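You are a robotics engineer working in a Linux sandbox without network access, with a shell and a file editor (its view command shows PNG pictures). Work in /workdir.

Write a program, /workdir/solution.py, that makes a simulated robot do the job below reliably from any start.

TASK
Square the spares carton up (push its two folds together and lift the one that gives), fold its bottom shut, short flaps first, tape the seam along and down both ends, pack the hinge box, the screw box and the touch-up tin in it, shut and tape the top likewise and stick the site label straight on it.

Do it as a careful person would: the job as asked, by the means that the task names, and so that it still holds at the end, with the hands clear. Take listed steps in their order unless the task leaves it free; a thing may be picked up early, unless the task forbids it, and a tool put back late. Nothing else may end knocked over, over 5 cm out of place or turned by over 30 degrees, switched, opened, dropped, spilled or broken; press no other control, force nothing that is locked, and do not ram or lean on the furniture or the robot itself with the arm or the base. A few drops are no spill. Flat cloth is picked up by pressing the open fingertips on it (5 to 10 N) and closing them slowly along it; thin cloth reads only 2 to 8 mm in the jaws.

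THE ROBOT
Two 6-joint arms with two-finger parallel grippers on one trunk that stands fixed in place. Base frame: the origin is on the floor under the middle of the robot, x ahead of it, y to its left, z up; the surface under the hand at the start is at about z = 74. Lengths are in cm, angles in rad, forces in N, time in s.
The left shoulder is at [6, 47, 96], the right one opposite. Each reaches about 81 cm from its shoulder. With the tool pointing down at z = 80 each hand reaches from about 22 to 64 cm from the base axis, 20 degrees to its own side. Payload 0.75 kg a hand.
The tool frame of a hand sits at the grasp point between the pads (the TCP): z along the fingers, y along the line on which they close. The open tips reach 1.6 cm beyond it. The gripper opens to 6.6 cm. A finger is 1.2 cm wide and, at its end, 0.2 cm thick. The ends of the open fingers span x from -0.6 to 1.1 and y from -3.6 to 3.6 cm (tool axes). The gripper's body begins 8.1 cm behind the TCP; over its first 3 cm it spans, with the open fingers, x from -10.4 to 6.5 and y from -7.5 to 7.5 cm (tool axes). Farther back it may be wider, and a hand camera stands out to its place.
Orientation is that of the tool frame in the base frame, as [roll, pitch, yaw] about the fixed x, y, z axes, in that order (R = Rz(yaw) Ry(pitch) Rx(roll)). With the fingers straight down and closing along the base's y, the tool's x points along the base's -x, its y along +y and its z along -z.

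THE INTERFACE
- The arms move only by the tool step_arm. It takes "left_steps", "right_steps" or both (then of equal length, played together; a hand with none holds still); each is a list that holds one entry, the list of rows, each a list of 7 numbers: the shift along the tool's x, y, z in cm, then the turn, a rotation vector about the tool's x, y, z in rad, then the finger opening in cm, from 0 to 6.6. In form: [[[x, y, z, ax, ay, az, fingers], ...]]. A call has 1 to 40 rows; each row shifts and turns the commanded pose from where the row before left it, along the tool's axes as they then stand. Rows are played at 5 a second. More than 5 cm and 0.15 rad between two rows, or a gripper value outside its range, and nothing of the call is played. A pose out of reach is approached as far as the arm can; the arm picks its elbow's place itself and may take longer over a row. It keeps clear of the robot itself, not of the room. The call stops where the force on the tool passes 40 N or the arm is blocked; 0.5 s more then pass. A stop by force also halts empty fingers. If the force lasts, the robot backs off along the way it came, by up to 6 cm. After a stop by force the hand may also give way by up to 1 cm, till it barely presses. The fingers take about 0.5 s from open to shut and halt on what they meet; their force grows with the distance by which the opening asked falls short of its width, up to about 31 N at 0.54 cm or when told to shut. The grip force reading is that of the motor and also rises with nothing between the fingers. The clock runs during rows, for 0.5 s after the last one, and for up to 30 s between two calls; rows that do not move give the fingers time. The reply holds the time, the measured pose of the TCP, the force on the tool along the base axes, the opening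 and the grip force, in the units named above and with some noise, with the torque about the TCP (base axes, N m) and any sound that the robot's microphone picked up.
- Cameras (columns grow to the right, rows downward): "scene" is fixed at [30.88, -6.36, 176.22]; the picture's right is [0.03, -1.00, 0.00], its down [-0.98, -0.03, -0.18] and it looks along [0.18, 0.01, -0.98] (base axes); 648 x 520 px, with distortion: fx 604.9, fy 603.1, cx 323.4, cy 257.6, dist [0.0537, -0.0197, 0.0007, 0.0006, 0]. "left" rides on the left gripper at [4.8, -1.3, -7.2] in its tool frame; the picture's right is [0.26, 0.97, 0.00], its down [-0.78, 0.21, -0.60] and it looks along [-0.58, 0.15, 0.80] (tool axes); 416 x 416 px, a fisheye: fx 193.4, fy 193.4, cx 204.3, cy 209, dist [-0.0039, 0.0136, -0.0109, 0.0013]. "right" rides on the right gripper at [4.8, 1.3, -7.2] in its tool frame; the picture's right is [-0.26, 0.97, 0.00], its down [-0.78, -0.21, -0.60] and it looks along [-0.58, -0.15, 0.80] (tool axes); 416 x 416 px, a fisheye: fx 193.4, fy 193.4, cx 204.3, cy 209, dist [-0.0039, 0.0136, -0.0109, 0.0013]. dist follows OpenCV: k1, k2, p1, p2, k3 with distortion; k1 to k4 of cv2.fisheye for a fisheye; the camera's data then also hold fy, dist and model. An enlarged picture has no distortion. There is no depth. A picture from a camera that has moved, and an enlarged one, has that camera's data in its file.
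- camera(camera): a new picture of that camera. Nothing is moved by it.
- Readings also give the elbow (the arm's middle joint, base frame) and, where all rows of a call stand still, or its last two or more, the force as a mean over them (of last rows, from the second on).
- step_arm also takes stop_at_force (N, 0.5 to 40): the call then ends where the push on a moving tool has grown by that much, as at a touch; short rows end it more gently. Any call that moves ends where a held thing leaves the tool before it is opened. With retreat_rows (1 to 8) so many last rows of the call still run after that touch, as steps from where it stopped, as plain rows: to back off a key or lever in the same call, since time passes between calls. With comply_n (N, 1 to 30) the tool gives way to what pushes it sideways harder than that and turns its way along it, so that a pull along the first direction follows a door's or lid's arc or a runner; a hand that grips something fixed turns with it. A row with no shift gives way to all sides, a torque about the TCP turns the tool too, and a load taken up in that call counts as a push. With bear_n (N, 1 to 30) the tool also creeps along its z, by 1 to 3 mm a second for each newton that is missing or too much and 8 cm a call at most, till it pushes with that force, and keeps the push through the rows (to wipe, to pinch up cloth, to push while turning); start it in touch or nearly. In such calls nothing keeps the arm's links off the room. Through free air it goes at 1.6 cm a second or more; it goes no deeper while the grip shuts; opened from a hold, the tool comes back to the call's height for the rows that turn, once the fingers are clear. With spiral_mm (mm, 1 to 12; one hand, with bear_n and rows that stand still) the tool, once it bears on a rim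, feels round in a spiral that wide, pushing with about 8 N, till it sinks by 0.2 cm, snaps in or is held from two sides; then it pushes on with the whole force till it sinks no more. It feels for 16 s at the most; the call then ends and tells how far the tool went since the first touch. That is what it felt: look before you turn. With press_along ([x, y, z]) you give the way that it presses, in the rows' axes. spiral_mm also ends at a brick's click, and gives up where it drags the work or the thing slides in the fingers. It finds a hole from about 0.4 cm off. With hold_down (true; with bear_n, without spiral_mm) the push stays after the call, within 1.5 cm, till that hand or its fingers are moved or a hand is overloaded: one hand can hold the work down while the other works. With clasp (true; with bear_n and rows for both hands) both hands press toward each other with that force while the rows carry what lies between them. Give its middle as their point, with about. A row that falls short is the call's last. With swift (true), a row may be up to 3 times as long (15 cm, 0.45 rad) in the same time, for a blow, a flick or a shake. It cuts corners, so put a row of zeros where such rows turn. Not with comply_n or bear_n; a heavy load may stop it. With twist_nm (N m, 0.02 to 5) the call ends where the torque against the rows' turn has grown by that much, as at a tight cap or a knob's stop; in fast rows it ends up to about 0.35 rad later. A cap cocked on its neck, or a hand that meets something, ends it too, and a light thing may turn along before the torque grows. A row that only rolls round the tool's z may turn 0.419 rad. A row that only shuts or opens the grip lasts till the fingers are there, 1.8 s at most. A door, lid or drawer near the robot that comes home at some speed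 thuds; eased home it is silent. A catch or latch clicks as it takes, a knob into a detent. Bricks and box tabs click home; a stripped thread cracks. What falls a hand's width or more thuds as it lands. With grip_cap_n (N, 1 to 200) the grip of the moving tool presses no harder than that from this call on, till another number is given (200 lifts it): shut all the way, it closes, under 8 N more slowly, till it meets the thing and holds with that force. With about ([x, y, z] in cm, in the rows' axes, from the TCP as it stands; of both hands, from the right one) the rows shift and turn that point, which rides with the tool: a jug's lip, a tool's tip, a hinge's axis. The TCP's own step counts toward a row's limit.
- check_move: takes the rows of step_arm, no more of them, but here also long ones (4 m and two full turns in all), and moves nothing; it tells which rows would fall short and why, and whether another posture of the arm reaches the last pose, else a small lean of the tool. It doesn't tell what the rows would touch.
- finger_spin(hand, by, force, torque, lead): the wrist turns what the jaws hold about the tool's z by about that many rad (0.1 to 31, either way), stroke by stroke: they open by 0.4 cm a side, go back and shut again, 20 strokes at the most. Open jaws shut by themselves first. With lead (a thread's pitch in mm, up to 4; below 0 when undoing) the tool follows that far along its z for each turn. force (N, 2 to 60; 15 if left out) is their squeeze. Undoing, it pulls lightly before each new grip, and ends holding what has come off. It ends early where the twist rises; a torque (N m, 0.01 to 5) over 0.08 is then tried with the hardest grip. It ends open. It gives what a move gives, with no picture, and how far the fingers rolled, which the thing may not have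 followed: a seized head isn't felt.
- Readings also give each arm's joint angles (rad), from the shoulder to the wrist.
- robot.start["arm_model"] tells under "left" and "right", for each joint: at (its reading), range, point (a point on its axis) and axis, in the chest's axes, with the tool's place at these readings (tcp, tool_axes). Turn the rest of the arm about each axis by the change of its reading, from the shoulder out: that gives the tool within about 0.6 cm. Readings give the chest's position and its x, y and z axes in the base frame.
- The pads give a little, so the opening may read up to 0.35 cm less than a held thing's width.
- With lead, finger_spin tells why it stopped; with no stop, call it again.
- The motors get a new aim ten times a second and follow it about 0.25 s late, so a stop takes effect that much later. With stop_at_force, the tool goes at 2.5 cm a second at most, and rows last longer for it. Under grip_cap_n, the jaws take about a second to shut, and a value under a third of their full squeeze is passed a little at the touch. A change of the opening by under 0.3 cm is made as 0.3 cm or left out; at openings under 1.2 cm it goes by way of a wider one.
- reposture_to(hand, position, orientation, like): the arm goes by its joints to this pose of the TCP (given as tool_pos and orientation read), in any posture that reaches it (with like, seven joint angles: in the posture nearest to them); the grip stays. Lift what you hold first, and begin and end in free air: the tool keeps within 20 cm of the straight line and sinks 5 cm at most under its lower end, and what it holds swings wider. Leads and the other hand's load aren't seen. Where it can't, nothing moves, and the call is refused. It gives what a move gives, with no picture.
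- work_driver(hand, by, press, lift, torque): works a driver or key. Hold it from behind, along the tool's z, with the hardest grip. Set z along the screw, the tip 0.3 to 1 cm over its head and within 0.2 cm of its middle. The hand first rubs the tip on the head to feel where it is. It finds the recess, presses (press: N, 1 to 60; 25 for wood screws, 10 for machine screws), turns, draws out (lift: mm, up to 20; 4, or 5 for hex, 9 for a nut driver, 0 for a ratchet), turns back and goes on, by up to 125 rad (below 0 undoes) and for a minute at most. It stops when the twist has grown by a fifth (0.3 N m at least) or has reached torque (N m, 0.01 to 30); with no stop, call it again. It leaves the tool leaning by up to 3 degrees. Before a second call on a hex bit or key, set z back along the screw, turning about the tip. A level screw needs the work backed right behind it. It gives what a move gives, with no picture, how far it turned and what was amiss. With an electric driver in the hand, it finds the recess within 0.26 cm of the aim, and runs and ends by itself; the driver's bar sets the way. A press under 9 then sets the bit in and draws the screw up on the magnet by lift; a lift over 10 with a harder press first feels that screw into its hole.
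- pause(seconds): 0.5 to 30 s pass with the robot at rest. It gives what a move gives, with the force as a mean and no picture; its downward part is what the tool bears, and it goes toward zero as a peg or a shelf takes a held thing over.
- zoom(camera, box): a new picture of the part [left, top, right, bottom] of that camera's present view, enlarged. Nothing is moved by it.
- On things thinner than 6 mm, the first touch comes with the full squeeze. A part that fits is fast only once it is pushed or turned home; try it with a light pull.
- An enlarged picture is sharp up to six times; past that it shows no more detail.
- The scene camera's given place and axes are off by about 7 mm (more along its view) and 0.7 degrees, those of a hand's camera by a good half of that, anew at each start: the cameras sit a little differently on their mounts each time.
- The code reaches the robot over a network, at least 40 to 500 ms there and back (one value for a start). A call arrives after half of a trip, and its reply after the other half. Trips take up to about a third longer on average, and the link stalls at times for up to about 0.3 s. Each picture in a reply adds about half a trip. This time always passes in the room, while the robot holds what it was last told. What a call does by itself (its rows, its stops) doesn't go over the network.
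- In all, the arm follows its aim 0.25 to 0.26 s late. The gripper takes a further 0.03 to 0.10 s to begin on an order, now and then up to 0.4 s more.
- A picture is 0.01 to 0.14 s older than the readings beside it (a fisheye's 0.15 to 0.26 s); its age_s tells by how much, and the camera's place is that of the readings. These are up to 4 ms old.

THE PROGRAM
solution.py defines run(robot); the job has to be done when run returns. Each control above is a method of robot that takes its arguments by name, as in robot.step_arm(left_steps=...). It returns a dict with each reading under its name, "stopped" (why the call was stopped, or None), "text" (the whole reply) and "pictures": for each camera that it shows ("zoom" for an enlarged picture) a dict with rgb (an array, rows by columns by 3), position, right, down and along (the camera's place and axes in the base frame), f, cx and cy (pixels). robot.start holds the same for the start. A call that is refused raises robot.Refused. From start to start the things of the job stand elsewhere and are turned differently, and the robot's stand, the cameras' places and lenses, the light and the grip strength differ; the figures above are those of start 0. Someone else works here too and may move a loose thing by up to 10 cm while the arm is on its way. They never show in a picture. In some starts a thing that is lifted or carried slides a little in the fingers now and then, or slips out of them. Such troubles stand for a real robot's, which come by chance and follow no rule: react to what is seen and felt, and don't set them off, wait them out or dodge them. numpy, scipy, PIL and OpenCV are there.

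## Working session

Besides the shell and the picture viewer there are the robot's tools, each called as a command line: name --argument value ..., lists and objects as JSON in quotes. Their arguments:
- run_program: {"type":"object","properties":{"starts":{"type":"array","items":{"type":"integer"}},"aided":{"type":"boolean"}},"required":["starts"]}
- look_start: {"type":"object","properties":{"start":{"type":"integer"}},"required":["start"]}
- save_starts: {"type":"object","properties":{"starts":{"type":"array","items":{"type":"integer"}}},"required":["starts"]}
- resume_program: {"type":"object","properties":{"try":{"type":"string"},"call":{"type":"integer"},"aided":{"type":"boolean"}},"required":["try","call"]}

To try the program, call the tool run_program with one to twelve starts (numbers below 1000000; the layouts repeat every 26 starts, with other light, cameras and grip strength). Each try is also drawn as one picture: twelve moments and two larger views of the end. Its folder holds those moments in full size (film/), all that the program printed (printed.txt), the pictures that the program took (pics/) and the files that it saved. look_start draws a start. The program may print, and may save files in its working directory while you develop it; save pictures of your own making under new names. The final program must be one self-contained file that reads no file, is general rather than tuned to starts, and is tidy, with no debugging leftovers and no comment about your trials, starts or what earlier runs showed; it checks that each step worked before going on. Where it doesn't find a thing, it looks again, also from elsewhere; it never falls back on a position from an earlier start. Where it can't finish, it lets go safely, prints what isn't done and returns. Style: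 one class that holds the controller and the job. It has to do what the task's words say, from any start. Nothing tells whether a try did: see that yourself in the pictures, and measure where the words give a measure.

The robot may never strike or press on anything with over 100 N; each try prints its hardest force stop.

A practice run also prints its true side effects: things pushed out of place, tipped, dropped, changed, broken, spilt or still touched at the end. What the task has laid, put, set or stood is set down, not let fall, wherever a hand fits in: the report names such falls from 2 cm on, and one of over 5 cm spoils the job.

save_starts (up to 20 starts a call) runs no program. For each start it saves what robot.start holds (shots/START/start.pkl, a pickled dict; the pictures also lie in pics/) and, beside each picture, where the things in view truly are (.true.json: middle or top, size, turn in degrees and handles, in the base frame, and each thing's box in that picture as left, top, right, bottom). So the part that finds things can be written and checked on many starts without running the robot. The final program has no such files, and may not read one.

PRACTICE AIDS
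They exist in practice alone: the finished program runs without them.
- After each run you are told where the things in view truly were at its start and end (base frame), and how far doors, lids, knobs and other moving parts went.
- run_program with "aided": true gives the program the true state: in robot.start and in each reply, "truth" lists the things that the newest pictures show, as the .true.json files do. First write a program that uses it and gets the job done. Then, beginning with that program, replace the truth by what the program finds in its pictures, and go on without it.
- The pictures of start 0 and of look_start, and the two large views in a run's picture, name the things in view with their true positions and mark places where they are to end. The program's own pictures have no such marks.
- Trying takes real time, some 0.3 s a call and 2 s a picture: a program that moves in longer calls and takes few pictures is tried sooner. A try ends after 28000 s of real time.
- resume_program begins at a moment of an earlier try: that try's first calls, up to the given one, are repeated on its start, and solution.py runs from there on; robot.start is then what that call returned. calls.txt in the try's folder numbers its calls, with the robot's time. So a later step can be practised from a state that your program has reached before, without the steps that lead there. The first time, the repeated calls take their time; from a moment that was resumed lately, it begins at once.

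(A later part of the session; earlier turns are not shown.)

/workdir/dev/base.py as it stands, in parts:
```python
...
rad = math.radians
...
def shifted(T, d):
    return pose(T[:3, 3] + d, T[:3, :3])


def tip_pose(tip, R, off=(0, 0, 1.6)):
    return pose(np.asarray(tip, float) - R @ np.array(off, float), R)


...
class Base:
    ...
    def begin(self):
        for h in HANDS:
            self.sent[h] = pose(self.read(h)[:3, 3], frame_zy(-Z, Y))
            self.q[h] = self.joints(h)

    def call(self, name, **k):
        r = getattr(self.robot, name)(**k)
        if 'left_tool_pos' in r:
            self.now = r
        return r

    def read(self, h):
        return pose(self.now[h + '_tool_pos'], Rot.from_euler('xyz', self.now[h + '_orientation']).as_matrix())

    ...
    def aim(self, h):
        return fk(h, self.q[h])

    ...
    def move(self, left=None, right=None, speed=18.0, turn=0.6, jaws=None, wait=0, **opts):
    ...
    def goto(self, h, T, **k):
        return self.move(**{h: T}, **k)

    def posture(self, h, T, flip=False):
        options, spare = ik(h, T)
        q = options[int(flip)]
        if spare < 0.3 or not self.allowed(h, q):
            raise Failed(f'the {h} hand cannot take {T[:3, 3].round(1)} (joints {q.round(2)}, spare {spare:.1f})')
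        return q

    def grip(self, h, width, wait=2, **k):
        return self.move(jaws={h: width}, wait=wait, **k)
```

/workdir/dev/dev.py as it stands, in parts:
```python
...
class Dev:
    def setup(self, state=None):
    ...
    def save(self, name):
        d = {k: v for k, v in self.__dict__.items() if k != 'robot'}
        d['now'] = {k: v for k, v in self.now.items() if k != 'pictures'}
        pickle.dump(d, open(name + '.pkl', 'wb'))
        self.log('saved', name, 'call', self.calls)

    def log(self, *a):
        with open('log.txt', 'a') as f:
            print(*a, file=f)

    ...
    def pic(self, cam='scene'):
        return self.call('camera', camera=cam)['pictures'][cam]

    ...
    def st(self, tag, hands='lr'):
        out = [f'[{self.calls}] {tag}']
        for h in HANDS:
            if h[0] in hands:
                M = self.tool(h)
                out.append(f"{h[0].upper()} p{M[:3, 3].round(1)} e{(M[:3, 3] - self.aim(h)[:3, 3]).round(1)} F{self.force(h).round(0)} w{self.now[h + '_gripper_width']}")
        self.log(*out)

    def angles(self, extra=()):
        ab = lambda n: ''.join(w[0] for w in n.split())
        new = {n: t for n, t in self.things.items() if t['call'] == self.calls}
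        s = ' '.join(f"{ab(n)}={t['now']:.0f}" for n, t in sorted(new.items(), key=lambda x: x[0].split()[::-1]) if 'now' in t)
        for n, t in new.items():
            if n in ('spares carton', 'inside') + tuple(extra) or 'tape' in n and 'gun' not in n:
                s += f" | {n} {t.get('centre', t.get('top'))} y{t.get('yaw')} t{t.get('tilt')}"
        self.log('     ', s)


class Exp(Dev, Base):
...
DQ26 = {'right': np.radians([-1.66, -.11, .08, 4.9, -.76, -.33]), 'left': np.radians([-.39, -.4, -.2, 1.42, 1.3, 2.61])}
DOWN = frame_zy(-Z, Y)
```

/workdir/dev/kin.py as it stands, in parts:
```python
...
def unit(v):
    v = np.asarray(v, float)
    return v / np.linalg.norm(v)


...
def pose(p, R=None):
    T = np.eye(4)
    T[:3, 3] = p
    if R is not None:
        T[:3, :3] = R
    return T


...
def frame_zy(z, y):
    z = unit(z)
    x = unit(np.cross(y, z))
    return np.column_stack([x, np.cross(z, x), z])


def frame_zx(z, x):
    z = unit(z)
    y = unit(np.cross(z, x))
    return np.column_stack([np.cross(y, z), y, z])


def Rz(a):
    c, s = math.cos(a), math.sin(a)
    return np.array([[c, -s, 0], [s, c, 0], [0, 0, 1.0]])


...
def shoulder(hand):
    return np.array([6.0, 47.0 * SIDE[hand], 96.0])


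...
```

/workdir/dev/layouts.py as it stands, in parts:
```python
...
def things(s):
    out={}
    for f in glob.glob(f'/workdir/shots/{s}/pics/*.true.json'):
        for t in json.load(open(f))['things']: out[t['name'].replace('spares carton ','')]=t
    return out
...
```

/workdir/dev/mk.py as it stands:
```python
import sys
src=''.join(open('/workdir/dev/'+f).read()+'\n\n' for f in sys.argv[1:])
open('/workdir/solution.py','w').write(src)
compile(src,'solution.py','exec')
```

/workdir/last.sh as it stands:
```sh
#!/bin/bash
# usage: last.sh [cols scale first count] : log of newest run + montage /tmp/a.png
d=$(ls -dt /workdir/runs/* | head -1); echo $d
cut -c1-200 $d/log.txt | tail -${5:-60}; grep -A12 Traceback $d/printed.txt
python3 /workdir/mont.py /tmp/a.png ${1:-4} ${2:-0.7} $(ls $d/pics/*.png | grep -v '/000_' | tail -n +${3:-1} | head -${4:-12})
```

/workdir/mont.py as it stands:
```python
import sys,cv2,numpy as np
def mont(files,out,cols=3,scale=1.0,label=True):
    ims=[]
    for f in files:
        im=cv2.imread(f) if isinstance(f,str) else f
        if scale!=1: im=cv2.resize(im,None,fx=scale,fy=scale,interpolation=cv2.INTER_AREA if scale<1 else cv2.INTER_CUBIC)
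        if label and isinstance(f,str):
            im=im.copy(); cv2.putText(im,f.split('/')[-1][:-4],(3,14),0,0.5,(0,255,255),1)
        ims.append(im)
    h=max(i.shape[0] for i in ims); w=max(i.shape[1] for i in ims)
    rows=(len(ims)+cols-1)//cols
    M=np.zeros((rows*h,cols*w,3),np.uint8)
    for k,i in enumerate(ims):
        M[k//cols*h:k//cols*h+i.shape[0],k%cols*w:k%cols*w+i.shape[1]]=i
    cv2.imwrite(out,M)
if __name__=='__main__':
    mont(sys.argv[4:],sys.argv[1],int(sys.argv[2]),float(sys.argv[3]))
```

View /tmp/a.png

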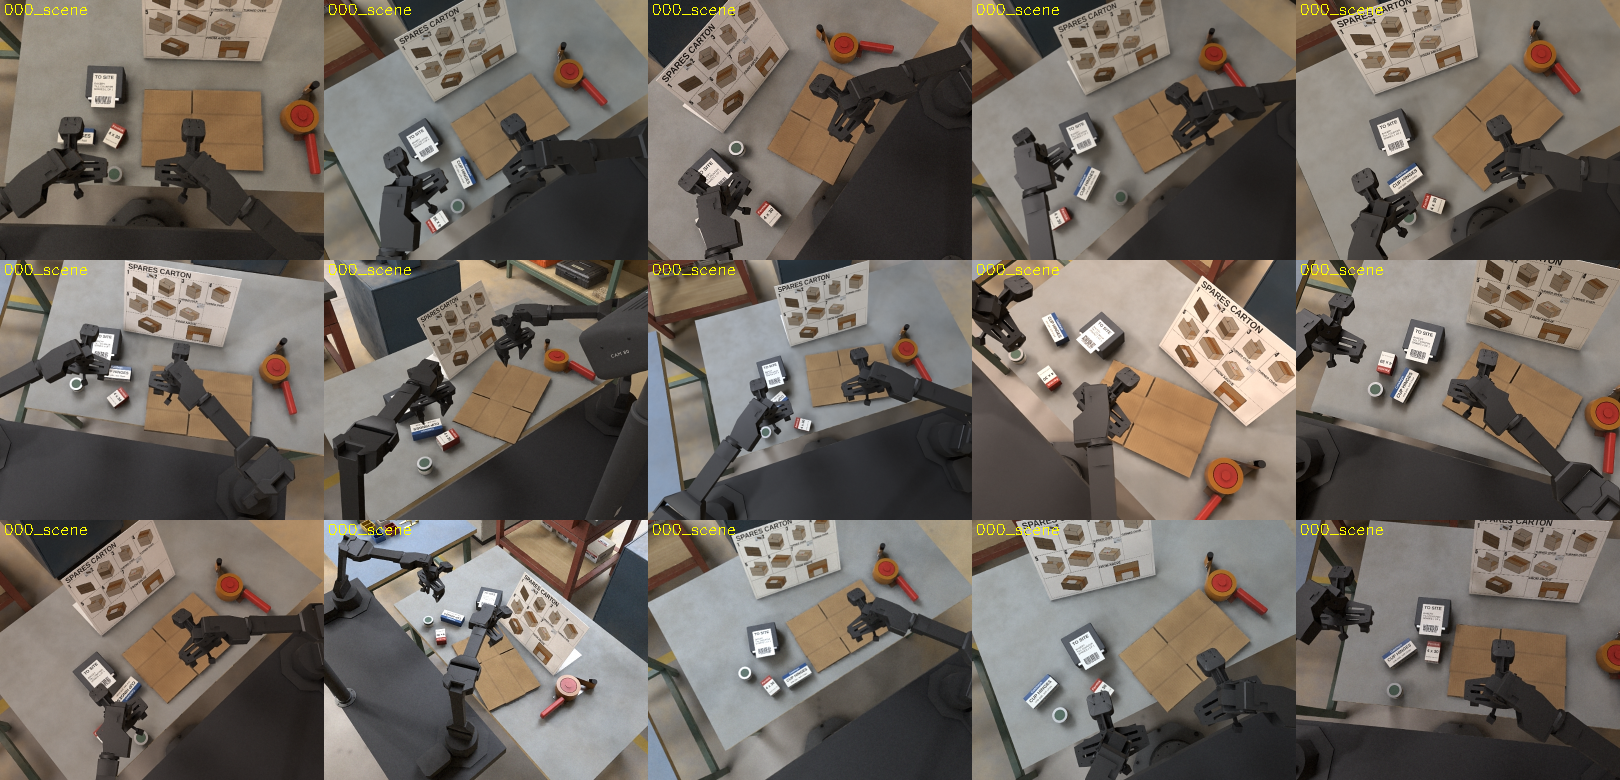

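```bash
cd /workdir/dev; cat > e6.py <<'E'
def tilted(h, p, tilt, close):
    """tool pointing down, leaning `tilt` away from the shoulder; jaws close along heading `close`"""
    d=np.r_[(np.asarray(p)-shoulder(h))[:2],0]; d=unit(d)
    return frame_zy(-Z*math.cos(tilt)+d*math.sin(tilt), Rz(close)@X)
def frame_of(b):
    t=b.things['inside']; th=rad(t['yaw']+90)
    u,v=Rz(th)@X,Rz(th)@Y
    O=np.array(t['top'])+4.5*u; O[2]=74
    return O,u,v
def run(robot):
    b=Exp(robot).setup(); b.dq=DQ26; b.begin()
    for n,yaw,to in (('touch-up tin',90,(35,39)),('screw box',-115+180,(43,39)),('hinge box',179,(54,36))):
        c=np.array(b.things[n]['centre']); c[2]=76.4
        R=frame_zy(-Z,Rz(rad(yaw))@X)
        if n=='hinge box': R=frame_zy(-Z,Rz(rad(-1))@X)
        b.goto('left',[pose(c+8*Z,R),pose(c,R)],jaws={'left':6.6}); b.st('at '+n,'l')
        b.grip('left',0,grip_cap_n=15); b.st('grip','l')
        d=np.r_[to,76.5]
        b.goto('left',[pose(c+8*Z,R),pose(d+8*Z,R),pose(d,R)]); b.st('put','l')
        b.grip('left',6.6); b.goto('left',pose(d+12*Z,R))
    b.pic(); b.angles(('hinge box','screw box','touch-up tin'))
    b.save('s0')
    b.move(right=tip_pose([50,-20,79],DOWN),jaws={'right':6.6}); b.st('above','r')
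    b.goto('right',tip_pose([50,-20,75.3],DOWN),speed=4); b.st('press','r')
    b.goto('right',[b.q['right']],wait=6,bear_n=8); b.st('bear','r')
    b.goto('right',tip_pose([39,-16.5,75.3],DOWN),speed=6,bear_n=8); b.st('drag','r')
    b.goto('right',tip_pose([39,-16.5,84],DOWN)); b.st('up','r'); b.pic(); b.angles()
    b.save('s1')
E
python3 mk.py kin.py base.py dev.py e6.py
```

```text
(no output)
```

run_program --starts '[26]' --aided true

```text
start 26: the program ran to its end; ended at 43 s after 22 calls; force stops 0; side effects: none; picture: runs/010_start26/film.png
truly, at the start (base frame, cm): spares carton middle [50.0, -11.5, 74.2], turned -90.0 degrees; hinge box middle [45.9, 22.0, 75.8], turned -91.0 degrees; spares carton inside top [45.5, -11.5, 82.8], turned -90.0 degrees; screw box middle [46.3, 9.3, 75.9], turned -115.0 degrees; touch-up tin middle [33.6, 8.6, 76.0], turned -113.0 degrees; site label middle [60.5, 13.0, 81.5], turned -90.0 degrees; spares carton back bottom flap middle [40.6, -28.5, 75.2], turned to 0.0 degrees (shut 90.0, open 0.0); spares carton back wall middle [50.0, -28.5, 75.2], turned to 178.0 degrees (shut 90.0, open 0.0); spares carton front bottom flap middle [40.6, -11.5, 74.2], turned to 0.0 degrees (shut 90.0, open 0.0); spares carton left bottom flap middle [41.0, -8.0, 74.9], turned to 0.0 degrees (shut 90.0, open 0.0); spares carton left wall middle [50.0, -8.0, 74.9], turned to 2.0 degrees (shut 90.0, open 0.0); spares carton back top flap middle [59.4, -28.5, 75.2], turned to 0.0 degrees (shut 90.0, open 0.0); spares carton front top flap middle [59.4, -11.5, 74.2], turned to 0.0 degrees (shut 90.0, open 0.0); spares carton left top flap middle [59.0, -8.0, 74.9], turned to 0.0 degrees (shut 90.0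, open 0.0); label feeder middle [63.1, 13.0, 77.7], turned -90.0 degrees; red tape gun middle [50.9, -53.3, 76.9], turned 5.0 degrees
truly, at the end (base frame, cm): spares carton middle [43.7, -9.1, 74.2], turned -96.0 degrees; hinge box middle [53.9, 36.2, 75.8], turned -90.0 degrees; spares carton inside top [39.3, -8.6, 82.8], turned -96.0 degrees; screw box middle [43.2, 39.1, 75.9], turned -115.0 degrees; touch-up tin middle [35.2, 39.1, 76.0], turned -115.0 degrees; site label middle [60.5, 13.0, 81.5], turned -90.0 degrees; spares carton back wall middle [42.1, -26.0, 75.2], turned to 178.0 degrees (shut 90.0, open 0.0); spares carton back bottom flap middle [32.8, -25.1, 75.2], turned to 0.0 degrees (shut 90.0, open 0.0); spares carton front bottom flap middle [34.4, -8.2, 74.2], turned to 0.0 degrees (shut 90.0, open 0.0); spares carton left wall middle [44.1, -5.6, 74.9], turned to 2.0 degrees (shut 90.0, open 0.0); spares carton left bottom flap middle [35.1, -4.7, 74.9], turned to 0.0 degrees (shut 90.0, open 0.0); spares carton back top flap middle [51.5, -26.9, 75.2], turned to 0.0 degrees (shut 90.0, open 0.0); spares carton front top flap middle [53.1, -10.0, 74.2], turned to 0.0 degrees (shut 90.0, open 0.0); spares carton left top flap middle [53.0, -6.4, 74.9], turned to 0.0 degrees (shut 90.0, open 0.0); label feeder middle [63.1, 13.0, 77.7], turned -90.0 degrees; red tape gun middle [50.9, -53.3, 76.9], turned 5.0 degrees
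truly, parts that move: spares carton back bottom flap turns from 90 (shut) to 0 (open) degrees: 0 at the start, 0 to 0 on the way, 0 at the end; spares carton back wall turns from 90 (shut) to 0 (open) degrees: 178 at the start, 178 to 178 on the way, 178 at the end; spares carton front bottom flap turns from 90 (shut) to 0 (open) degrees: 0 at the start, 0 to 0 on the way, 0 at the end; spares carton left bottom flap turns from 90 (shut) to 0 (open) degrees: 0 at the start, 0 to 0 on the way, 0 at the end; spares carton left wall turns from 90 (shut) to 0 (open) degrees: 2 at the start, 2 to 2 on the way, 2 at the end; spares carton back top flap turns from 90 (shut) to 0 (open) degrees: 0 at the start, 0 to 0 on the way, 0 at the end; spares carton front top flap turns from 90 (shut) to 0 (open) degrees: 0 at the start, 0 to 0 on the way, 0 at the end; spares carton left top flap turns from 90 (shut) to 0 (open) degrees: 0 at the start, 0 to 0 on the way, 0 at the end
```

```bash
cd /workdir; ./last.sh 2 1
```

```text
/workdir/runs/010_start26
[1] at touch-up tin L p[33.3  8.9 76.5] e[-0.3  0.3  0.1] F[1. 0. 2.] w6.6
[2] grip L p[33.3  8.8 76.5] e[-0.3  0.2  0.1] F[-0. -0.  3.] w5.0
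[3] put L p[34.9 39.2 76.9] e[-0.1  0.2  0.4] F[ 0. -0.  1.] w5.0
[6] at screw box L p[45.9  9.3 76.2] e[-0.4  0.  -0.2] F[ 1. -1.  3.] w6.6
[7] grip L p[45.9  9.3 76.1] e[-0.4  0.  -0.3] F[ 0. -1.  3.] w4.72
[8] put L p[42.9 39.1 76.6] e[-0.1  0.1  0.1] F[ 1. -0.  0.] w4.72
[11] at hinge box L p[45.7 22.1 76.5] e[-0.2  0.1  0.1] F[ 1. -0.  2.] w6.6
[12] grip L p[45.7 22.1 76.4] e[-0.2  0.1  0. ] F[ 1. -0.  4.] w5.14
[13] put L p[53.8 36.2 76.5] e[-0.2  0.2  0. ] F[-1.  0.  6.] w5.14
      bbf=0 fbf=0 lbf=0 btf=0 ftf=0 ltf=0 bw=178 lw=2 | spares carton [50.0, -11.5, 74.2] y-90.0 t0 | hinge box [53.9, 36.2, 75.8] y-90.0 t0 | inside [45.5, -11.5, 82.8] y-90.0 tNone | screw box [43.2
saved s0 call 16
[17] above R p[ 50.  -20.3  80.6] e[-0.  -0.3  0. ] F[-6. -4.  2.] w6.6
[18] press R p[ 49.9 -20.4  76.9] e[-0.1 -0.4  0. ] F[-1. -1.  5.] w6.59
[19] bear R p[ 50.  -20.3  76.9] e[-0.  -0.3 -0. ] F[-3. -2. 12.] w6.56
[20] drag R p[ 41.2 -17.3  76.9] e[ 2.2 -0.8  0. ] F[10.  1. 11.] w6.6
[21] up R p[ 39.  -16.8  83.7] e[-0.  -0.3 -1.9] F[ 0. -0. -4.] w6.6
      bbf=0 fbf=0 lbf=0 btf=0 ftf=0 ltf=0 bw=178 lw=2 | spares carton [43.7, -9.1, 74.2] y-96.0 t0 | inside [39.3, -8.6, 82.8] y-96.0 tNone
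saved s1 call 22
```

```bash
cd /workdir/dev; python3 - <<'E'
s=open('e6.py').read()
lib=s[:s.index('def run')]
open('lib.py','w').write(lib)
E
cat > e7.py <<'E'
def run(robot):
    b=Exp(robot).setup('/workdir/runs/010_start26/s1.pkl')
    b.sent['right']=shifted(b.sent['right'],-1.9*Z)
    O,u,v=frame_of(b)
    P=lambda a,c,w:O+a*u+c*v+w*Z
    # left: fingers open along u, camera side (+x) towards the carton, leaning back
    def RL(a): return frame_zx(-Z*math.cos(a)-v*math.sin(a), -v)
    def RR(a): return frame_zx(-Z*math.cos(a)+v*math.sin(a), v)
    def left(vv,w,a): return tip_pose(P(-0.5,vv,w),RL(a),(0.6,0,1.6))
    def right(vv,w,a): return tip_pose(P(0,vv,w),RR(a),(0.6,0,1.6))
    aL=rad(40); aR=rad(0)
    b.move(left=b.posture('left',left(14,14,aL)),right=b.posture('right',right(-31,12,aR)),jaws={'right':5,'left':5})
    b.move(left=left(13.2,2,aL),right=right(-30.5,2,aR)); b.st('above')
    b.move(left=left(13.2,0.0,aL),right=right(-30.5,0.1,aR),speed=3); b.st('down')
    b.move(left=left(12.0,0.0,aL),right=right(-29,0.1,aR),speed=3); b.st('touch')
    b.pic('left'); b.pic('right'); b.angles()
    b.save('s1')
    b.move(left=left(11.3,0.0,aL),right=right(-27.8,0.1,aR),speed=3); b.st('push')
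    b.pic('right'); b.angles()
    for ph in (10,20,30,45,60,75,90):
        f=rad(ph)
        F=np.array([-12-17*math.cos(f),0.3+17*math.sin(f)])
        sq=1.2 if ph<25 else 0.5
        b.goto('right',right(F[0]+sq,F[1]-1.2,aR),speed=5); b.st(f'phi {ph}')
        b.pic('scene' if ph in (20,90) else 'right'); b.angles()
    b.save('s2')
    b.goto('right',shifted(b.aim('right'),-8*v),speed=5); b.st('released'); b.pic(); b.angles()
    b.call('pause',seconds=10); b.pic(); b.angles()
E
python3 mk.py kin.py base.py dev.py lib.py e7.py
```

```text
(no output)
```

resume_program --try "010_start26" --call 22 --aided true

```text
start 26: the program ran to its end; ended at 79 s after 26 calls; force stops 0; side effects: site carton left is still touched; picture: runs/011_start26/film.png
truly, at the start (base frame, cm): spares carton middle [50.0, -11.5, 74.2], turned -90.0 degrees; hinge box middle [45.9, 22.0, 75.8], turned -91.0 degrees; spares carton inside top [45.5, -11.5, 82.8], turned -90.0 degrees; screw box middle [46.3, 9.3, 75.9], turned -115.0 degrees; touch-up tin middle [33.6, 8.6, 76.0], turned -113.0 degrees; site label middle [60.5, 13.0, 81.5], turned -90.0 degrees; spares carton back bottom flap middle [40.6, -28.5, 75.2], turned to 0.0 degrees (shut 90.0, open 0.0); spares carton back wall middle [50.0, -28.5, 75.2], turned to 178.0 degrees (shut 90.0, open 0.0); spares carton front bottom flap middle [40.6, -11.5, 74.2], turned to 0.0 degrees (shut 90.0, open 0.0); spares carton left bottom flap middle [41.0, -8.0, 74.9], turned to 0.0 degrees (shut 90.0, open 0.0); spares carton left wall middle [50.0, -8.0, 74.9], turned to 2.0 degrees (shut 90.0, open 0.0); spares carton back top flap middle [59.4, -28.5, 75.2], turned to 0.0 degrees (shut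 90.0, open 0.0); spares carton front top flap middle [59.4, -11.5, 74.2], turned to 0.0 degrees (shut 90.0, open 0.0); spares carton left top flap middle [59.0, -8.0, 74.9], turned to 0.0 degrees (shut 90.0, open 0.0); label feeder middle [63.1, 13.0, 77.7], turned -90.0 degrees; red tape gun middle [50.9, -53.3, 76.9], turned 5.0 degrees
truly, at the end (base frame, cm): spares carton middle [44.1, -8.8, 74.2], turned -96.0 degrees; hinge box middle [53.9, 36.2, 75.8], turned -90.0 degrees; spares carton inside top [39.7, -8.4, 82.8], turned -96.0 degrees; screw box middle [43.2, 39.1, 75.9], turned -115.0 degrees; site label middle [60.5, 13.0, 81.5], turned -90.0 degrees; spares carton left wall middle [44.5, -5.3, 74.9], turned to 2.0 degrees (shut 90.0, open 0.0); spares carton left top flap middle [53.4, -6.2, 74.9], turned to 0.0 degrees (shut 90.0, open 0.0); spares carton left bottom flap middle [35.5, -4.5, 74.9], turned to 0.1 degrees (shut 90.0, open 0.0); spares carton front top flap middle [53.5, -9.7, 74.2], turned to 0.0 degrees (shut 90.0, open 0.0); spares carton back wall middle [42.5, -25.7, 75.2], turned to 178.0 degrees (shut 90.0, open 0.0); spares carton front bottom flap middle [34.8, -7.9, 74.2], turned to 0.0 degrees (shut 90.0, open 0.0); spares carton back bottom flap middle [33.1, -24.8, 75.1], turned to 0.3 degrees (shut 90.0, open 0.0); label feeder middle [63.1, 13.0, 77.7], turned -90.0 degrees; spares carton back top flap middle [51.8, -26.6, 75.1], turned to 0.3 degrees (shut 90.0, open 0.0); red tape gun middle [50.9, -53.3, 76.9], turned 5.0 degrees; carton leaflet middle [84.9, -20.0, 87.3], turned -90.0 degrees
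truly, parts that move: spares carton back bottom flap turns from 90 (shut) to 0 (open) degrees: 0 at the start, 0 to 0.3 on the way, 0.3 at the end; spares carton back wall turns from 90 (shut) to 0 (open) degrees: 178 at the start, 178 to 178 on the way, 178 at the end; spares carton front bottom flap turns from 90 (shut) to 0 (open) degrees: 0 at the start, 0 to 0 on the way, 0 at the end; spares carton left bottom flap turns from 90 (shut) to 0 (open) degrees: 0 at the start, 0 to 0.1 on the way, 0.1 at the end; spares carton left wall turns from 90 (shut) to 0 (open) degrees: 2 at the start, 2 to 2 on the way, 2 at the end; spares carton back top flap turns from 90 (shut) to 0 (open) degrees: 0 at the start, 0 to 0.3 on the way, 0.3 at the end; spares carton front top flap turns from 90 (shut) to 0 (open) degrees: 0 at the start, 0 to 0 on the way, 0 at the end; spares carton left top flap turns from 90 (shut) to 0 (open) degrees: 0 at the start, 0 to 0 on the way, 0 at the end
```

```bash
cd /workdir; ./last.sh 4 0.7
```

```text
/workdir/runs/011_start26
[24] above L p[44.6  5.6 77. ] e[-0.2 -0.   0.1] F[-3.  3.  3.] w4.99 R p[ 40.5 -40.4  77.7] e[ 0.  -0.4  0.1] F[1. 0. 2.] w5.0
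[25] down L p[44.9  5.5 75.7] e[ 0.1 -0.1  0.8] F[-10.  12.  14.] w4.99 R p[ 40.5 -40.2  75.7] e[-0.  -0.2  0. ] F[1. 0. 2.] w5.0
[26] touch L p[45.7  5.3 75.6] e[1.  0.9 0.8] F[-8. 15. 15.] w5.06 R p[ 40.7 -38.8  75.7] e[-0.  -0.3  0. ] F[-6. -2.  2.] w5.0
      bbf=0 fbf=0 lbf=0 btf=0 ftf=0 ltf=0 bw=178 lw=2 | spares carton [43.7, -9.1, 74.2] y-95.0 t0 | inside [39.3, -8.6, 82.8] y-95.0 tNone
saved s1 call 28
[29] push L p[46.1  5.  75.6] e[1.5 1.3 0.8] F[-10.  16.  18.] w5.1 R p[ 40.8 -38.1  75.7] e[ 0.  -0.8 -0. ] F[-6. -6.  4.] w5.02
      bbf=0 fbf=0 lbf=0 btf=0 ftf=0 ltf=0 bw=178 lw=2 | spares carton [44.0, -8.4, 74.2] y-96.0 t0 | inside [39.6, -8.0, 82.8] y-96.0 tNone
[31] phi 10 L p[46.1  4.9 75.6] e[1.5 1.2 0.8] F[-8. 14. 16.] w5.05 R p[ 41.  -38.1  77.8] e[ 0.2 -1.1  0.1] F[-1. -4. -4.] w5.0
      bbf=0 fbf=0 lbf=0 btf=0 ftf=0 ltf=0 bw=178 lw=2 | spares carton [44.1, -8.5, 74.8] y-96.0 t3 | inside [39.7, -7.6, 83.5] y-96.0 tNone
[33] phi 20 L p[46.1  4.7 75.7] e[1.5 1.  0.8] F[-3.  9. 12.] w5.0 R p[ 41.  -36.5  80.7] e[ 0.1 -0.2  0.2] F[ 0. -0. -5.] w5.0
      bbf=0 fbf=0 lbf=0 btf=0 ftf=0 ltf=0 bw=178 lw=2 | spares carton [44.1, -8.8, 74.2] y-96.0 t0 | inside [39.7, -8.3, 82.8] y-96.0 tNone
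[35] phi 30 L p[46.1  4.7 75.7] e[1.5 1.  0.8] F[-2.  8. 12.] w5.0 R p[ 41.1 -36.   83.3] e[ 0.1 -0.3  0.1] F[-1. -0. -4.] w5.0
      bbf=0 fbf=0 lbf=0 btf=0 ftf=0 ltf=0 bw=178 lw=2 | spares carton [44.1, -8.8, 74.2] y-96.0 t0 | inside [39.7, -8.3, 82.8] y-96.0 tNone
[37] phi 45 L p[46.1  4.6 75.7] e[1.5 0.9 0.8] F[-4.  7. 12.] w4.99 R p[ 41.4 -33.4  86.8] e[ 0.1 -0.3  0.1] F[ 0. -0. -4.] w5.0
      bbf=0 fbf=0 lbf=0 btf=0 ftf=0 ltf=0 bw=178 lw=2 | spares carton [44.1, -8.8, 74.2] y-96.0 t0 | inside [39.7, -8.3, 82.8] y-96.0 tNone
[39] phi 60 L p[46.1  4.6 75.7] e[1.5 0.9 0.8] F[-3.  8. 11.] w4.99 R p[ 41.6 -29.9  89.4] e[ 0.  -0.4  0. ] F[-4. -2. -0.] w5.0
      bbf=0 fbf=0 lbf=0 btf=0 ftf=0 ltf=0 bw=178 lw=2 | spares carton [44.1, -8.8, 74.2] y-96.0 t0 | inside [39.7, -8.3, 82.8] y-96.0 tNone
[41] phi 75 L p[46.1  4.6 75.7] e[1.5 0.9 0.8] F[-3.  8. 11.] w4.99 R p[ 42.1 -25.8  90.9] e[ 0.1 -0.3 -0.2] F[-5. -4. -1.] w5.0
      bbf=0 fbf=0 lbf=0 btf=0 ftf=0 ltf=0 bw=178 lw=2 | spares carton [44.1, -8.8, 74.2] y-96.0 t0 | inside [39.7, -8.4, 82.8] y-96.0 tNone
[43] phi 90 L p[46.1  4.6 75.7] e[1.5 0.9 0.8] F[-2.  8. 12.] w4.99 R p[ 42.4 -21.5  91.3] e[-0.1 -0.4 -0.4] F[-5. -4.  0.] w5.0
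      bbf=0 fbf=0 lbf=0 btf=0 ftf=0 ltf=0 bw=178 lw=2 | spares carton [44.1, -8.8, 74.2] y-96.0 t0 | inside [39.7, -8.4, 82.8] y-96.0 tNone
saved s2 call 44
[45] released L p[46.1  4.6 75.7] e[1.5 0.9 0.9] F[-3.  8. 12.] w4.99 R p[ 41.8 -29.4  91.6] e[ 0.2 -0.4 -0.1] F[ 6.  4. -1.] w5.0
      bbf=0 fbf=0 lbf=0 btf=0 ftf=0 ltf=0 bw=178 lw=2 | spares carton [44.1, -8.8, 74.2] y-96.0 t0 | inside [39.7, -8.4, 82.8] y-96.0 tNone
      bbf=0 fbf=0 lbf=0 btf=0 ftf=0 ltf=0 bw=178 lw=2 | spares carton [44.1, -8.8, 74.2] y-96.0 t0 | inside [39.7, -8.4, 82.8] y-96.0 tNone
```

View /tmp/a.png

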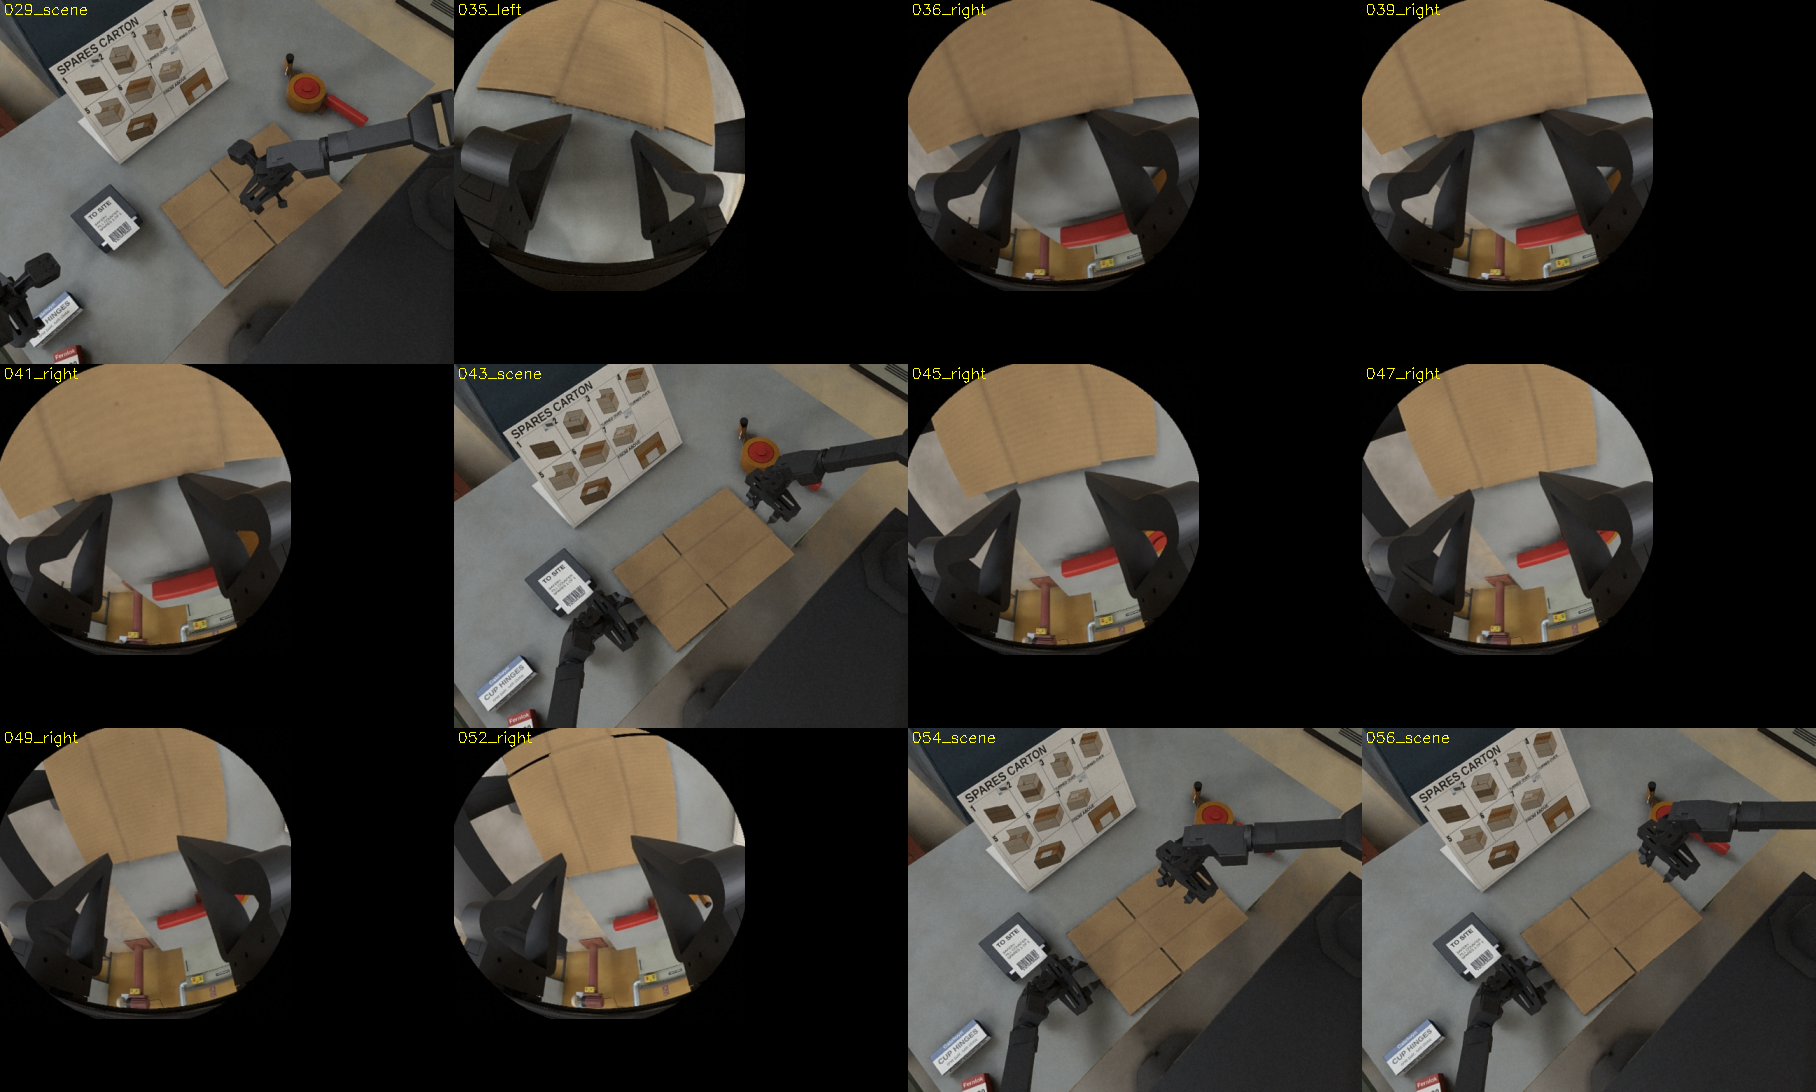

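```bash
cd /workdir/dev; cat > e7.py <<'E'
def run(robot):
    b=Exp(robot).setup('/workdir/runs/010_start26/s1.pkl')
    b.sent['right']=shifted(b.sent['right'],-1.9*Z)
    O,u,v=frame_of(b)
    P=lambda a,c,w:O+a*u+c*v+w*Z
    # left: fingers open along u, camera side (+x) towards the carton, leaning back
    def RL(a): return frame_zx(-Z*math.cos(a)-v*math.sin(a), -v)
    def RR(a): return frame_zx(-Z*math.cos(a)+v*math.sin(a), v)
    def left(vv,w,a): return tip_pose(P(-0.5,vv,w),RL(a),(-0.6,0,1.6))
    def right(vv,w,a): return tip_pose(P(0,vv,w),RR(a),(-0.6,0,1.6))
    aL=rad(35); aR=rad(25)
    b.move(left=b.posture('left',left(14,14,aL)),right=b.posture('right',right(-31,12,aR)),jaws={'right':4,'left':5})
    b.move(left=left(13.4,2,aL),right=right(-31.5,2,aR)); b.st('above')
    b.move(left=left(13.4,-0.2,aL),right=right(-31.5,0.1,aR),speed=3); b.st('down')
    b.move(right=right(-29,0.1,aR),speed=3); b.st('touch')
    b.pic('left'); b.pic('right'); b.angles()
    b.save('s1')
    b.move(right=right(-27,0.1,aR),speed=3); b.st('push')
    b.pic('right'); b.angles()
    for ph in (5,10,20,30,45,60,75,90):
        f=rad(ph)
        F=np.array([-12-17*math.cos(f),0.3+17*math.sin(f)])
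        sq=2.3 if ph<25 else 1.0
        b.goto('right',right(F[0]+sq,F[1]-1.2,aR),speed=5); b.st(f'phi {ph}')
        b.pic('scene' if ph in (20,90) else 'right'); b.angles()
    b.save('s2')
    b.goto('right',shifted(b.aim('right'),-8*v),speed=5); b.st('released'); b.pic(); b.angles()
    b.call('pause',seconds=10); b.pic(); b.angles()
E
python3 mk.py kin.py base.py dev.py lib.py e7.py
```

```text
(no output)
```

resume_program --try "010_start26" --call 22 --aided true

```text
start 26: the program ran to its end; ended at 82 s after 28 calls; force stops 0; side effects: none; picture: runs/012_start26/film.png
truly, at the start (base frame, cm): spares carton middle [50.0, -11.5, 74.2], turned -90.0 degrees; hinge box middle [45.9, 22.0, 75.8], turned -91.0 degrees; spares carton inside top [45.5, -11.5, 82.8], turned -90.0 degrees; screw box middle [46.3, 9.3, 75.9], turned -115.0 degrees; touch-up tin middle [33.6, 8.6, 76.0], turned -113.0 degrees; site label middle [60.5, 13.0, 81.5], turned -90.0 degrees; spares carton back bottom flap middle [40.6, -28.5, 75.2], turned to 0.0 degrees (shut 90.0, open 0.0); spares carton back wall middle [50.0, -28.5, 75.2], turned to 178.0 degrees (shut 90.0, open 0.0); spares carton front bottom flap middle [40.6, -11.5, 74.2], turned to 0.0 degrees (shut 90.0, open 0.0); spares carton left bottom flap middle [41.0, -8.0, 74.9], turned to 0.0 degrees (shut 90.0, open 0.0); spares carton left wall middle [50.0, -8.0, 74.9], turned to 2.0 degrees (shut 90.0, open 0.0); spares carton back top flap middle [59.4, -28.5, 75.2], turned to 0.0 degrees (shut 90.0, open 0.0); spares carton front top flap middle [59.4, -11.5, 74.2], turned to 0.0 degrees (shut 90.0, open 0.0); spares carton left top flap middle [59.0, -8.0, 74.9],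 turned to 0.0 degrees (shut 90.0, open 0.0); label feeder middle [63.1, 13.0, 77.7], turned -90.0 degrees; red tape gun middle [50.9, -53.3, 76.9], turned 5.0 degrees
truly, at the end (base frame, cm): spares carton middle [45.8, -7.4, 74.2], turned -95.0 degrees; hinge box middle [53.9, 36.2, 75.8], turned -90.0 degrees; spares carton inside top [41.3, -7.0, 82.9], turned -95.0 degrees; screw box middle [43.2, 39.1, 75.9], turned -115.0 degrees; site label middle [60.5, 13.0, 81.5], turned -90.0 degrees; spares carton left wall middle [46.1, -3.9, 74.9], turned to 2.0 degrees (shut 90.0, open 0.0); spares carton left bottom flap middle [37.1, -3.1, 74.8], turned to 0.4 degrees (shut 90.0, open 0.0); spares carton left top flap middle [55.0, -4.6, 74.8], turned to 0.4 degrees (shut 90.0, open 0.0); spares carton front bottom flap middle [36.4, -6.6, 74.2], turned to -0.0 degrees (shut 90.0, open 0.0); spares carton front top flap middle [55.1, -8.2, 74.2], turned to -0.0 degrees (shut 90.0, open 0.0); spares carton back wall middle [44.3, -24.3, 75.2], turned to 178.0 degrees (shut 90.0, open 0.0); label feeder middle [63.1, 13.0, 77.7], turned -90.0 degrees; spares carton back bottom flap middle [35.0, -23.5, 75.1], turned to 0.5 degrees (shut 90.0, open 0.0); spares carton back top flap middle [53.7, -25.1, 75.1], turned to 0.5 degrees (shut 90.0, open 0.0); red tape gun middle [50.9, -53.3, 76.9], turned 5.0 degrees; carton leaflet middle [84.9, -20.0, 87.3], turned -90.0 degrees
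truly, parts that move: spares carton back bottom flap turns from 90 (shut) to 0 (open) degrees: 0 at the start, 0 to 0.5 on the way, 0.5 at the end; spares carton back wall turns from 90 (shut) to 0 (open) degrees: 178 at the start, 178 to 178 on the way, 178 at the end; spares carton front bottom flap turns from 90 (shut) to 0 (open) degrees: 0 at the start, 0 to 0 on the way, -0 at the end; spares carton left bottom flap turns from 90 (shut) to 0 (open) degrees: 0 at the start, 0 to 0.4 on the way, 0.4 at the end; spares carton left wall turns from 90 (shut) to 0 (open) degrees: 2 at the start, 2 to 2 on the way, 2 at the end; spares carton back top flap turns from 90 (shut) to 0 (open) degrees: 0 at the start, 0 to 0.5 on the way, 0.5 at the end; spares carton front top flap turns from 90 (shut) to 0 (open) degrees: 0 at the start, 0 to 0 on the way, -0 at the end; spares carton left top flap turns from 90 (shut) to 0 (open) degrees: 0 at the start, 0 to 0.4 on the way, 0.4 at the end
```

```bash
cd /workdir; ./last.sh 4 0.7 2 8
```

```text
/workdir/runs/012_start26
[24] above L p[44.4  4.7 77.7] e[-0.3 -0.1  0. ] F[-5.  4.  2.] w4.99 R p[ 40.4 -40.8  77.8] e[-0.  -0.2  0.1] F[1. 0. 2.] w4.0
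[25] down L p[44.6  4.6 75.7] e[-0.1 -0.1  0.3] F[-7.  8.  7.] w4.96 R p[ 40.2 -40.8  75.7] e[-0.3 -0.2 -0.1] F[-3.  0.  3.] w4.0
[26] touch L p[44.8  4.6 75.7] e[ 0.1 -0.1  0.3] F[-4.  6.  5.] w4.99 R p[ 41.  -38.9  75.7] e[ 0.2 -0.9 -0.1] F[-4. -3.  2.] w4.0
      bbf=0 fbf=0 lbf=0 rbf=-0 btf=0 ftf=0 ltf=0 rtf=-0 bw=178 lw=2 rw=2 | spares carton [43.7, -8.8, 74.2] y-97.0 t0 | inside [39.3, -8.3, 82.8] y-97.0 tNone
saved s1 call 28
[29] push L p[45.5  5.3 75.8] e[0.8 0.6 0.3] F[-4. 10.  9.] w5.03 R p[ 41.3 -38.1  75.7] e[ 0.4 -2.1 -0.1] F[ -4. -11.   1.] w4.0
      bbf=0 fbf=0 lbf=0 rbf=-0 btf=0 ftf=0 ltf=0 rtf=-0 bw=178 lw=2 | spares carton [44.4, -8.2, 74.3] y-97.0 t0 | inside [40.0, -7.6, 82.9] y-97.0 tNone
[31] phi 5 L p[45.6  5.5 75.8] e[0.9 0.7 0.3] F[-6. 11. 11.] w5.04 R p[ 41.6 -38.   76.4] e[ 0.7 -2.3  0.1] F[ -2. -12.  -5.] w3.98
      bbf=0 fbf=0 lbf=0 rbf=-0 btf=0 ftf=0 ltf=0 rtf=-0 bw=178 lw=2 rw=2 | spares carton [44.6, -8.1, 74.5] y-97.0 t1 | inside [40.2, -7.3, 83.1] y-97.0 tNone
[33] phi 10 L p[45.7  5.5 75.8] e[0.9 0.8 0.3] F[-6. 11. 10.] w5.05 R p[ 41.7 -37.9  77.9] e[ 0.7 -2.4  0.1] F[ -3. -12.  -5.] w3.98
      bbf=0 fbf=0 lbf=0 rbf=-0 btf=0 ftf=0 ltf=0 rtf=-0 bw=178 lw=2 rw=2 | spares carton [44.6, -8.0, 74.9] y-97.0 t3 | inside [40.2, -7.0, 83.6] y-97.0 tNone
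[35] phi 20 L p[45.7  5.5 75.8] e[1.  0.8 0.3] F[-5. 12. 11.] w5.06 R p[ 41.9 -37.6  80.7] e[ 0.8 -2.9  0. ] F[ -2. -13.  -3.] w3.98
      bbf=0 fbf=0 lbf=0 rbf=-0 btf=0 ftf=0 ltf=0 rtf=-0 bw=178 lw=2 rw=2 | spares carton [44.7, -7.9, 75.7] y-96.0 t7 | inside [40.4, -6.3, 84.3] y-96.0 tNone
[37] phi 30 L p[45.7  5.6 75.8] e[1.  0.8 0.3] F[-5. 11. 10.] w5.05 R p[ 41.7 -37.1  83.4] e[ 0.7 -2.3  0.1] F[-2. -9. -3.] w3.98
      bbf=0 fbf=0 lbf=0 rbf=-0 btf=0 ftf=0 ltf=0 rtf=-0 bw=178 lw=2 rw=2 | spares carton [44.6, -7.8, 76.5] y-97.0 t11 | inside [40.4, -5.6, 85.0] y-97.0 tNone
[39] phi 45 L p[45.8  5.7 75.7] e[1.1 1.  0.3] F[-7. 12. 13.] w5.06 R p[ 42.6 -36.2  86.9] e[ 1.2 -4.1  0.1] F[ -2. -19.   2.] w3.98
      bbf=0 fbf=0 lbf=0 rbf=-0 btf=0 ftf=0 ltf=0 rtf=-0 bw=178 lw=2 rw=2 | spares carton [45.0, -7.4, 77.6] y-96.0 t16 | inside [40.8, -4.6, 85.9] y-96.0 tNone
  NOTE 41 stopped in row 5 (right hand): the arm was blocked (hand on something outside); the commanded pose is now the measured one
[41] phi 60 L p[46.5  6.5 75.8] e[0. 0. 0.] F[1. 1. 2.] w5.0 R p[ 43.8 -34.8  89.5] e[0. 0. 0.] F[ 2. -1.  1.] w4.0
      bbf=0 fbf=0 lbf=0 rbf=-0 btf=0 ftf=0 ltf=0 rtf=-0 bw=178 lw=2 rw=2 | spares carton [45.8, -6.6, 78.0] y-95.0 t19 | inside [41.6, -3.4, 86.2] y-95.0 tNone
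[43] phi 75 L p[46.5  6.4 75.8] e[-0. -0. -0.] F[ 2. -0.  0.] w4.99 R p[ 42.1 -24.6  91. ] e[-0.1 -0.1 -0.3] F[-5. -2. -1.] w4.0
      bbf=0 fbf=-0 lbf=0 btf=0 ftf=-0 ltf=0 bw=178 lw=2 | spares carton [45.8, -7.4, 74.2] y-95.0 t0 | inside [41.3, -7.0, 82.9] y-95.0 tNone
[45] phi 90 L p[46.5  6.4 75.8] e[-0. -0. -0.] F[ 1. -0. -0.] w4.99 R p[ 42.6 -20.3  91.4] e[-0.1 -0.2 -0.4] F[-5. -3.  0.] w4.0
      bbf=0 fbf=-0 lbf=0 btf=0 ftf=-0 ltf=0 bw=178 lw=2 | spares carton [45.8, -7.4, 74.2] y-95.0 t0 | inside [41.3, -7.0, 82.9] y-95.0 tNone
saved s2 call 46
[47] released L p[46.5  6.4 75.8] e[-0. -0. -0.] F[ 2. -1. -0.] w4.99 R p[ 41.6 -28.1  91.7] e[-0.2 -0.  -0.1] F[ 6.  2. -1.] w4.0
      bbf=0 fbf=-0 lbf=0 btf=0 ftf=-0 ltf=0 bw=178 lw=2 | spares carton [45.8, -7.4, 74.2] y-95.0 t0 | inside [41.3, -7.0, 82.9] y-95.0 tNone
      bbf=0 fbf=-0 lbf=0 btf=0 ftf=-0 ltf=0 bw=178 lw=2 | spares carton [45.8, -7.4, 74.2] y-95.0 t0 | inside [41.3, -7.0, 82.9] y-95.0 tNone
```

```bash
cd /workdir/dev; sed -i "s/={t\['now'\]:.0f}/={t['now']:.1f}/" dev.py; cat > e7.py <<'E'
def run(robot):
    b=Exp(robot).setup('/workdir/runs/010_start26/s1.pkl')
    b.sent['right']=shifted(b.sent['right'],-1.9*Z)
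    first=True
    for aL,aR in ((35,0),(10,-10),(10,8),(-5,-5)):
        b.log('--- variant',aL,aR)
        aL,aR=rad(aL),rad(aR)
        O,u,v=frame_of(b)
        P=lambda a,c,w:O+a*u+c*v+w*Z
        def RL(a): return frame_zx(-Z*math.cos(a)-v*math.sin(a), -v)
        def RR(a): return frame_zx(-Z*math.cos(a)+v*math.sin(a), v)
        def left(vv,w,a): return tip_pose(P(0,vv,w),RL(a),(-0.6,0,1.6))
        def right(vv,w,a): return tip_pose(P(0,vv,w),RR(a),(-0.6,0,1.6))
        b.move(left=b.posture('left',left(14.5,8,aL)),right=b.posture('right',right(-31.5,8,aR)),jaws={'right':4,'left':4})
        b.move(left=left(14.5,2,aL),right=right(-31.5,2,aR))
        b.move(left=left(14.5,0.1,aL),right=right(-31.5,0.2,aR),speed=3); b.st('down')
        for d in (2,4):
            b.move(left=left(13-d,0.1,aL),right=right(-30-(-d),0.2,aR),speed=3); b.st(f'push {d}')
            b.pic('right' if d==2 else 'left'); b.angles()
        b.move(right=right(-26,3,aR),speed=3); b.st('lift'); b.pic('right'); b.angles()
        if b.things['left wall']['now']>5: break
        b.move(right=right(-26,0.5,aR),speed=3)
        b.move(left=left(15,1,aL),right=right(-32,1,aR),speed=8)
        b.move(left=left(15,8,aL),right=right(-32,8,aR))
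        b.pic()
    b.save('s2')
E
python3 mk.py kin.py base.py dev.py lib.py e7.py
```

```text
(no output)
```

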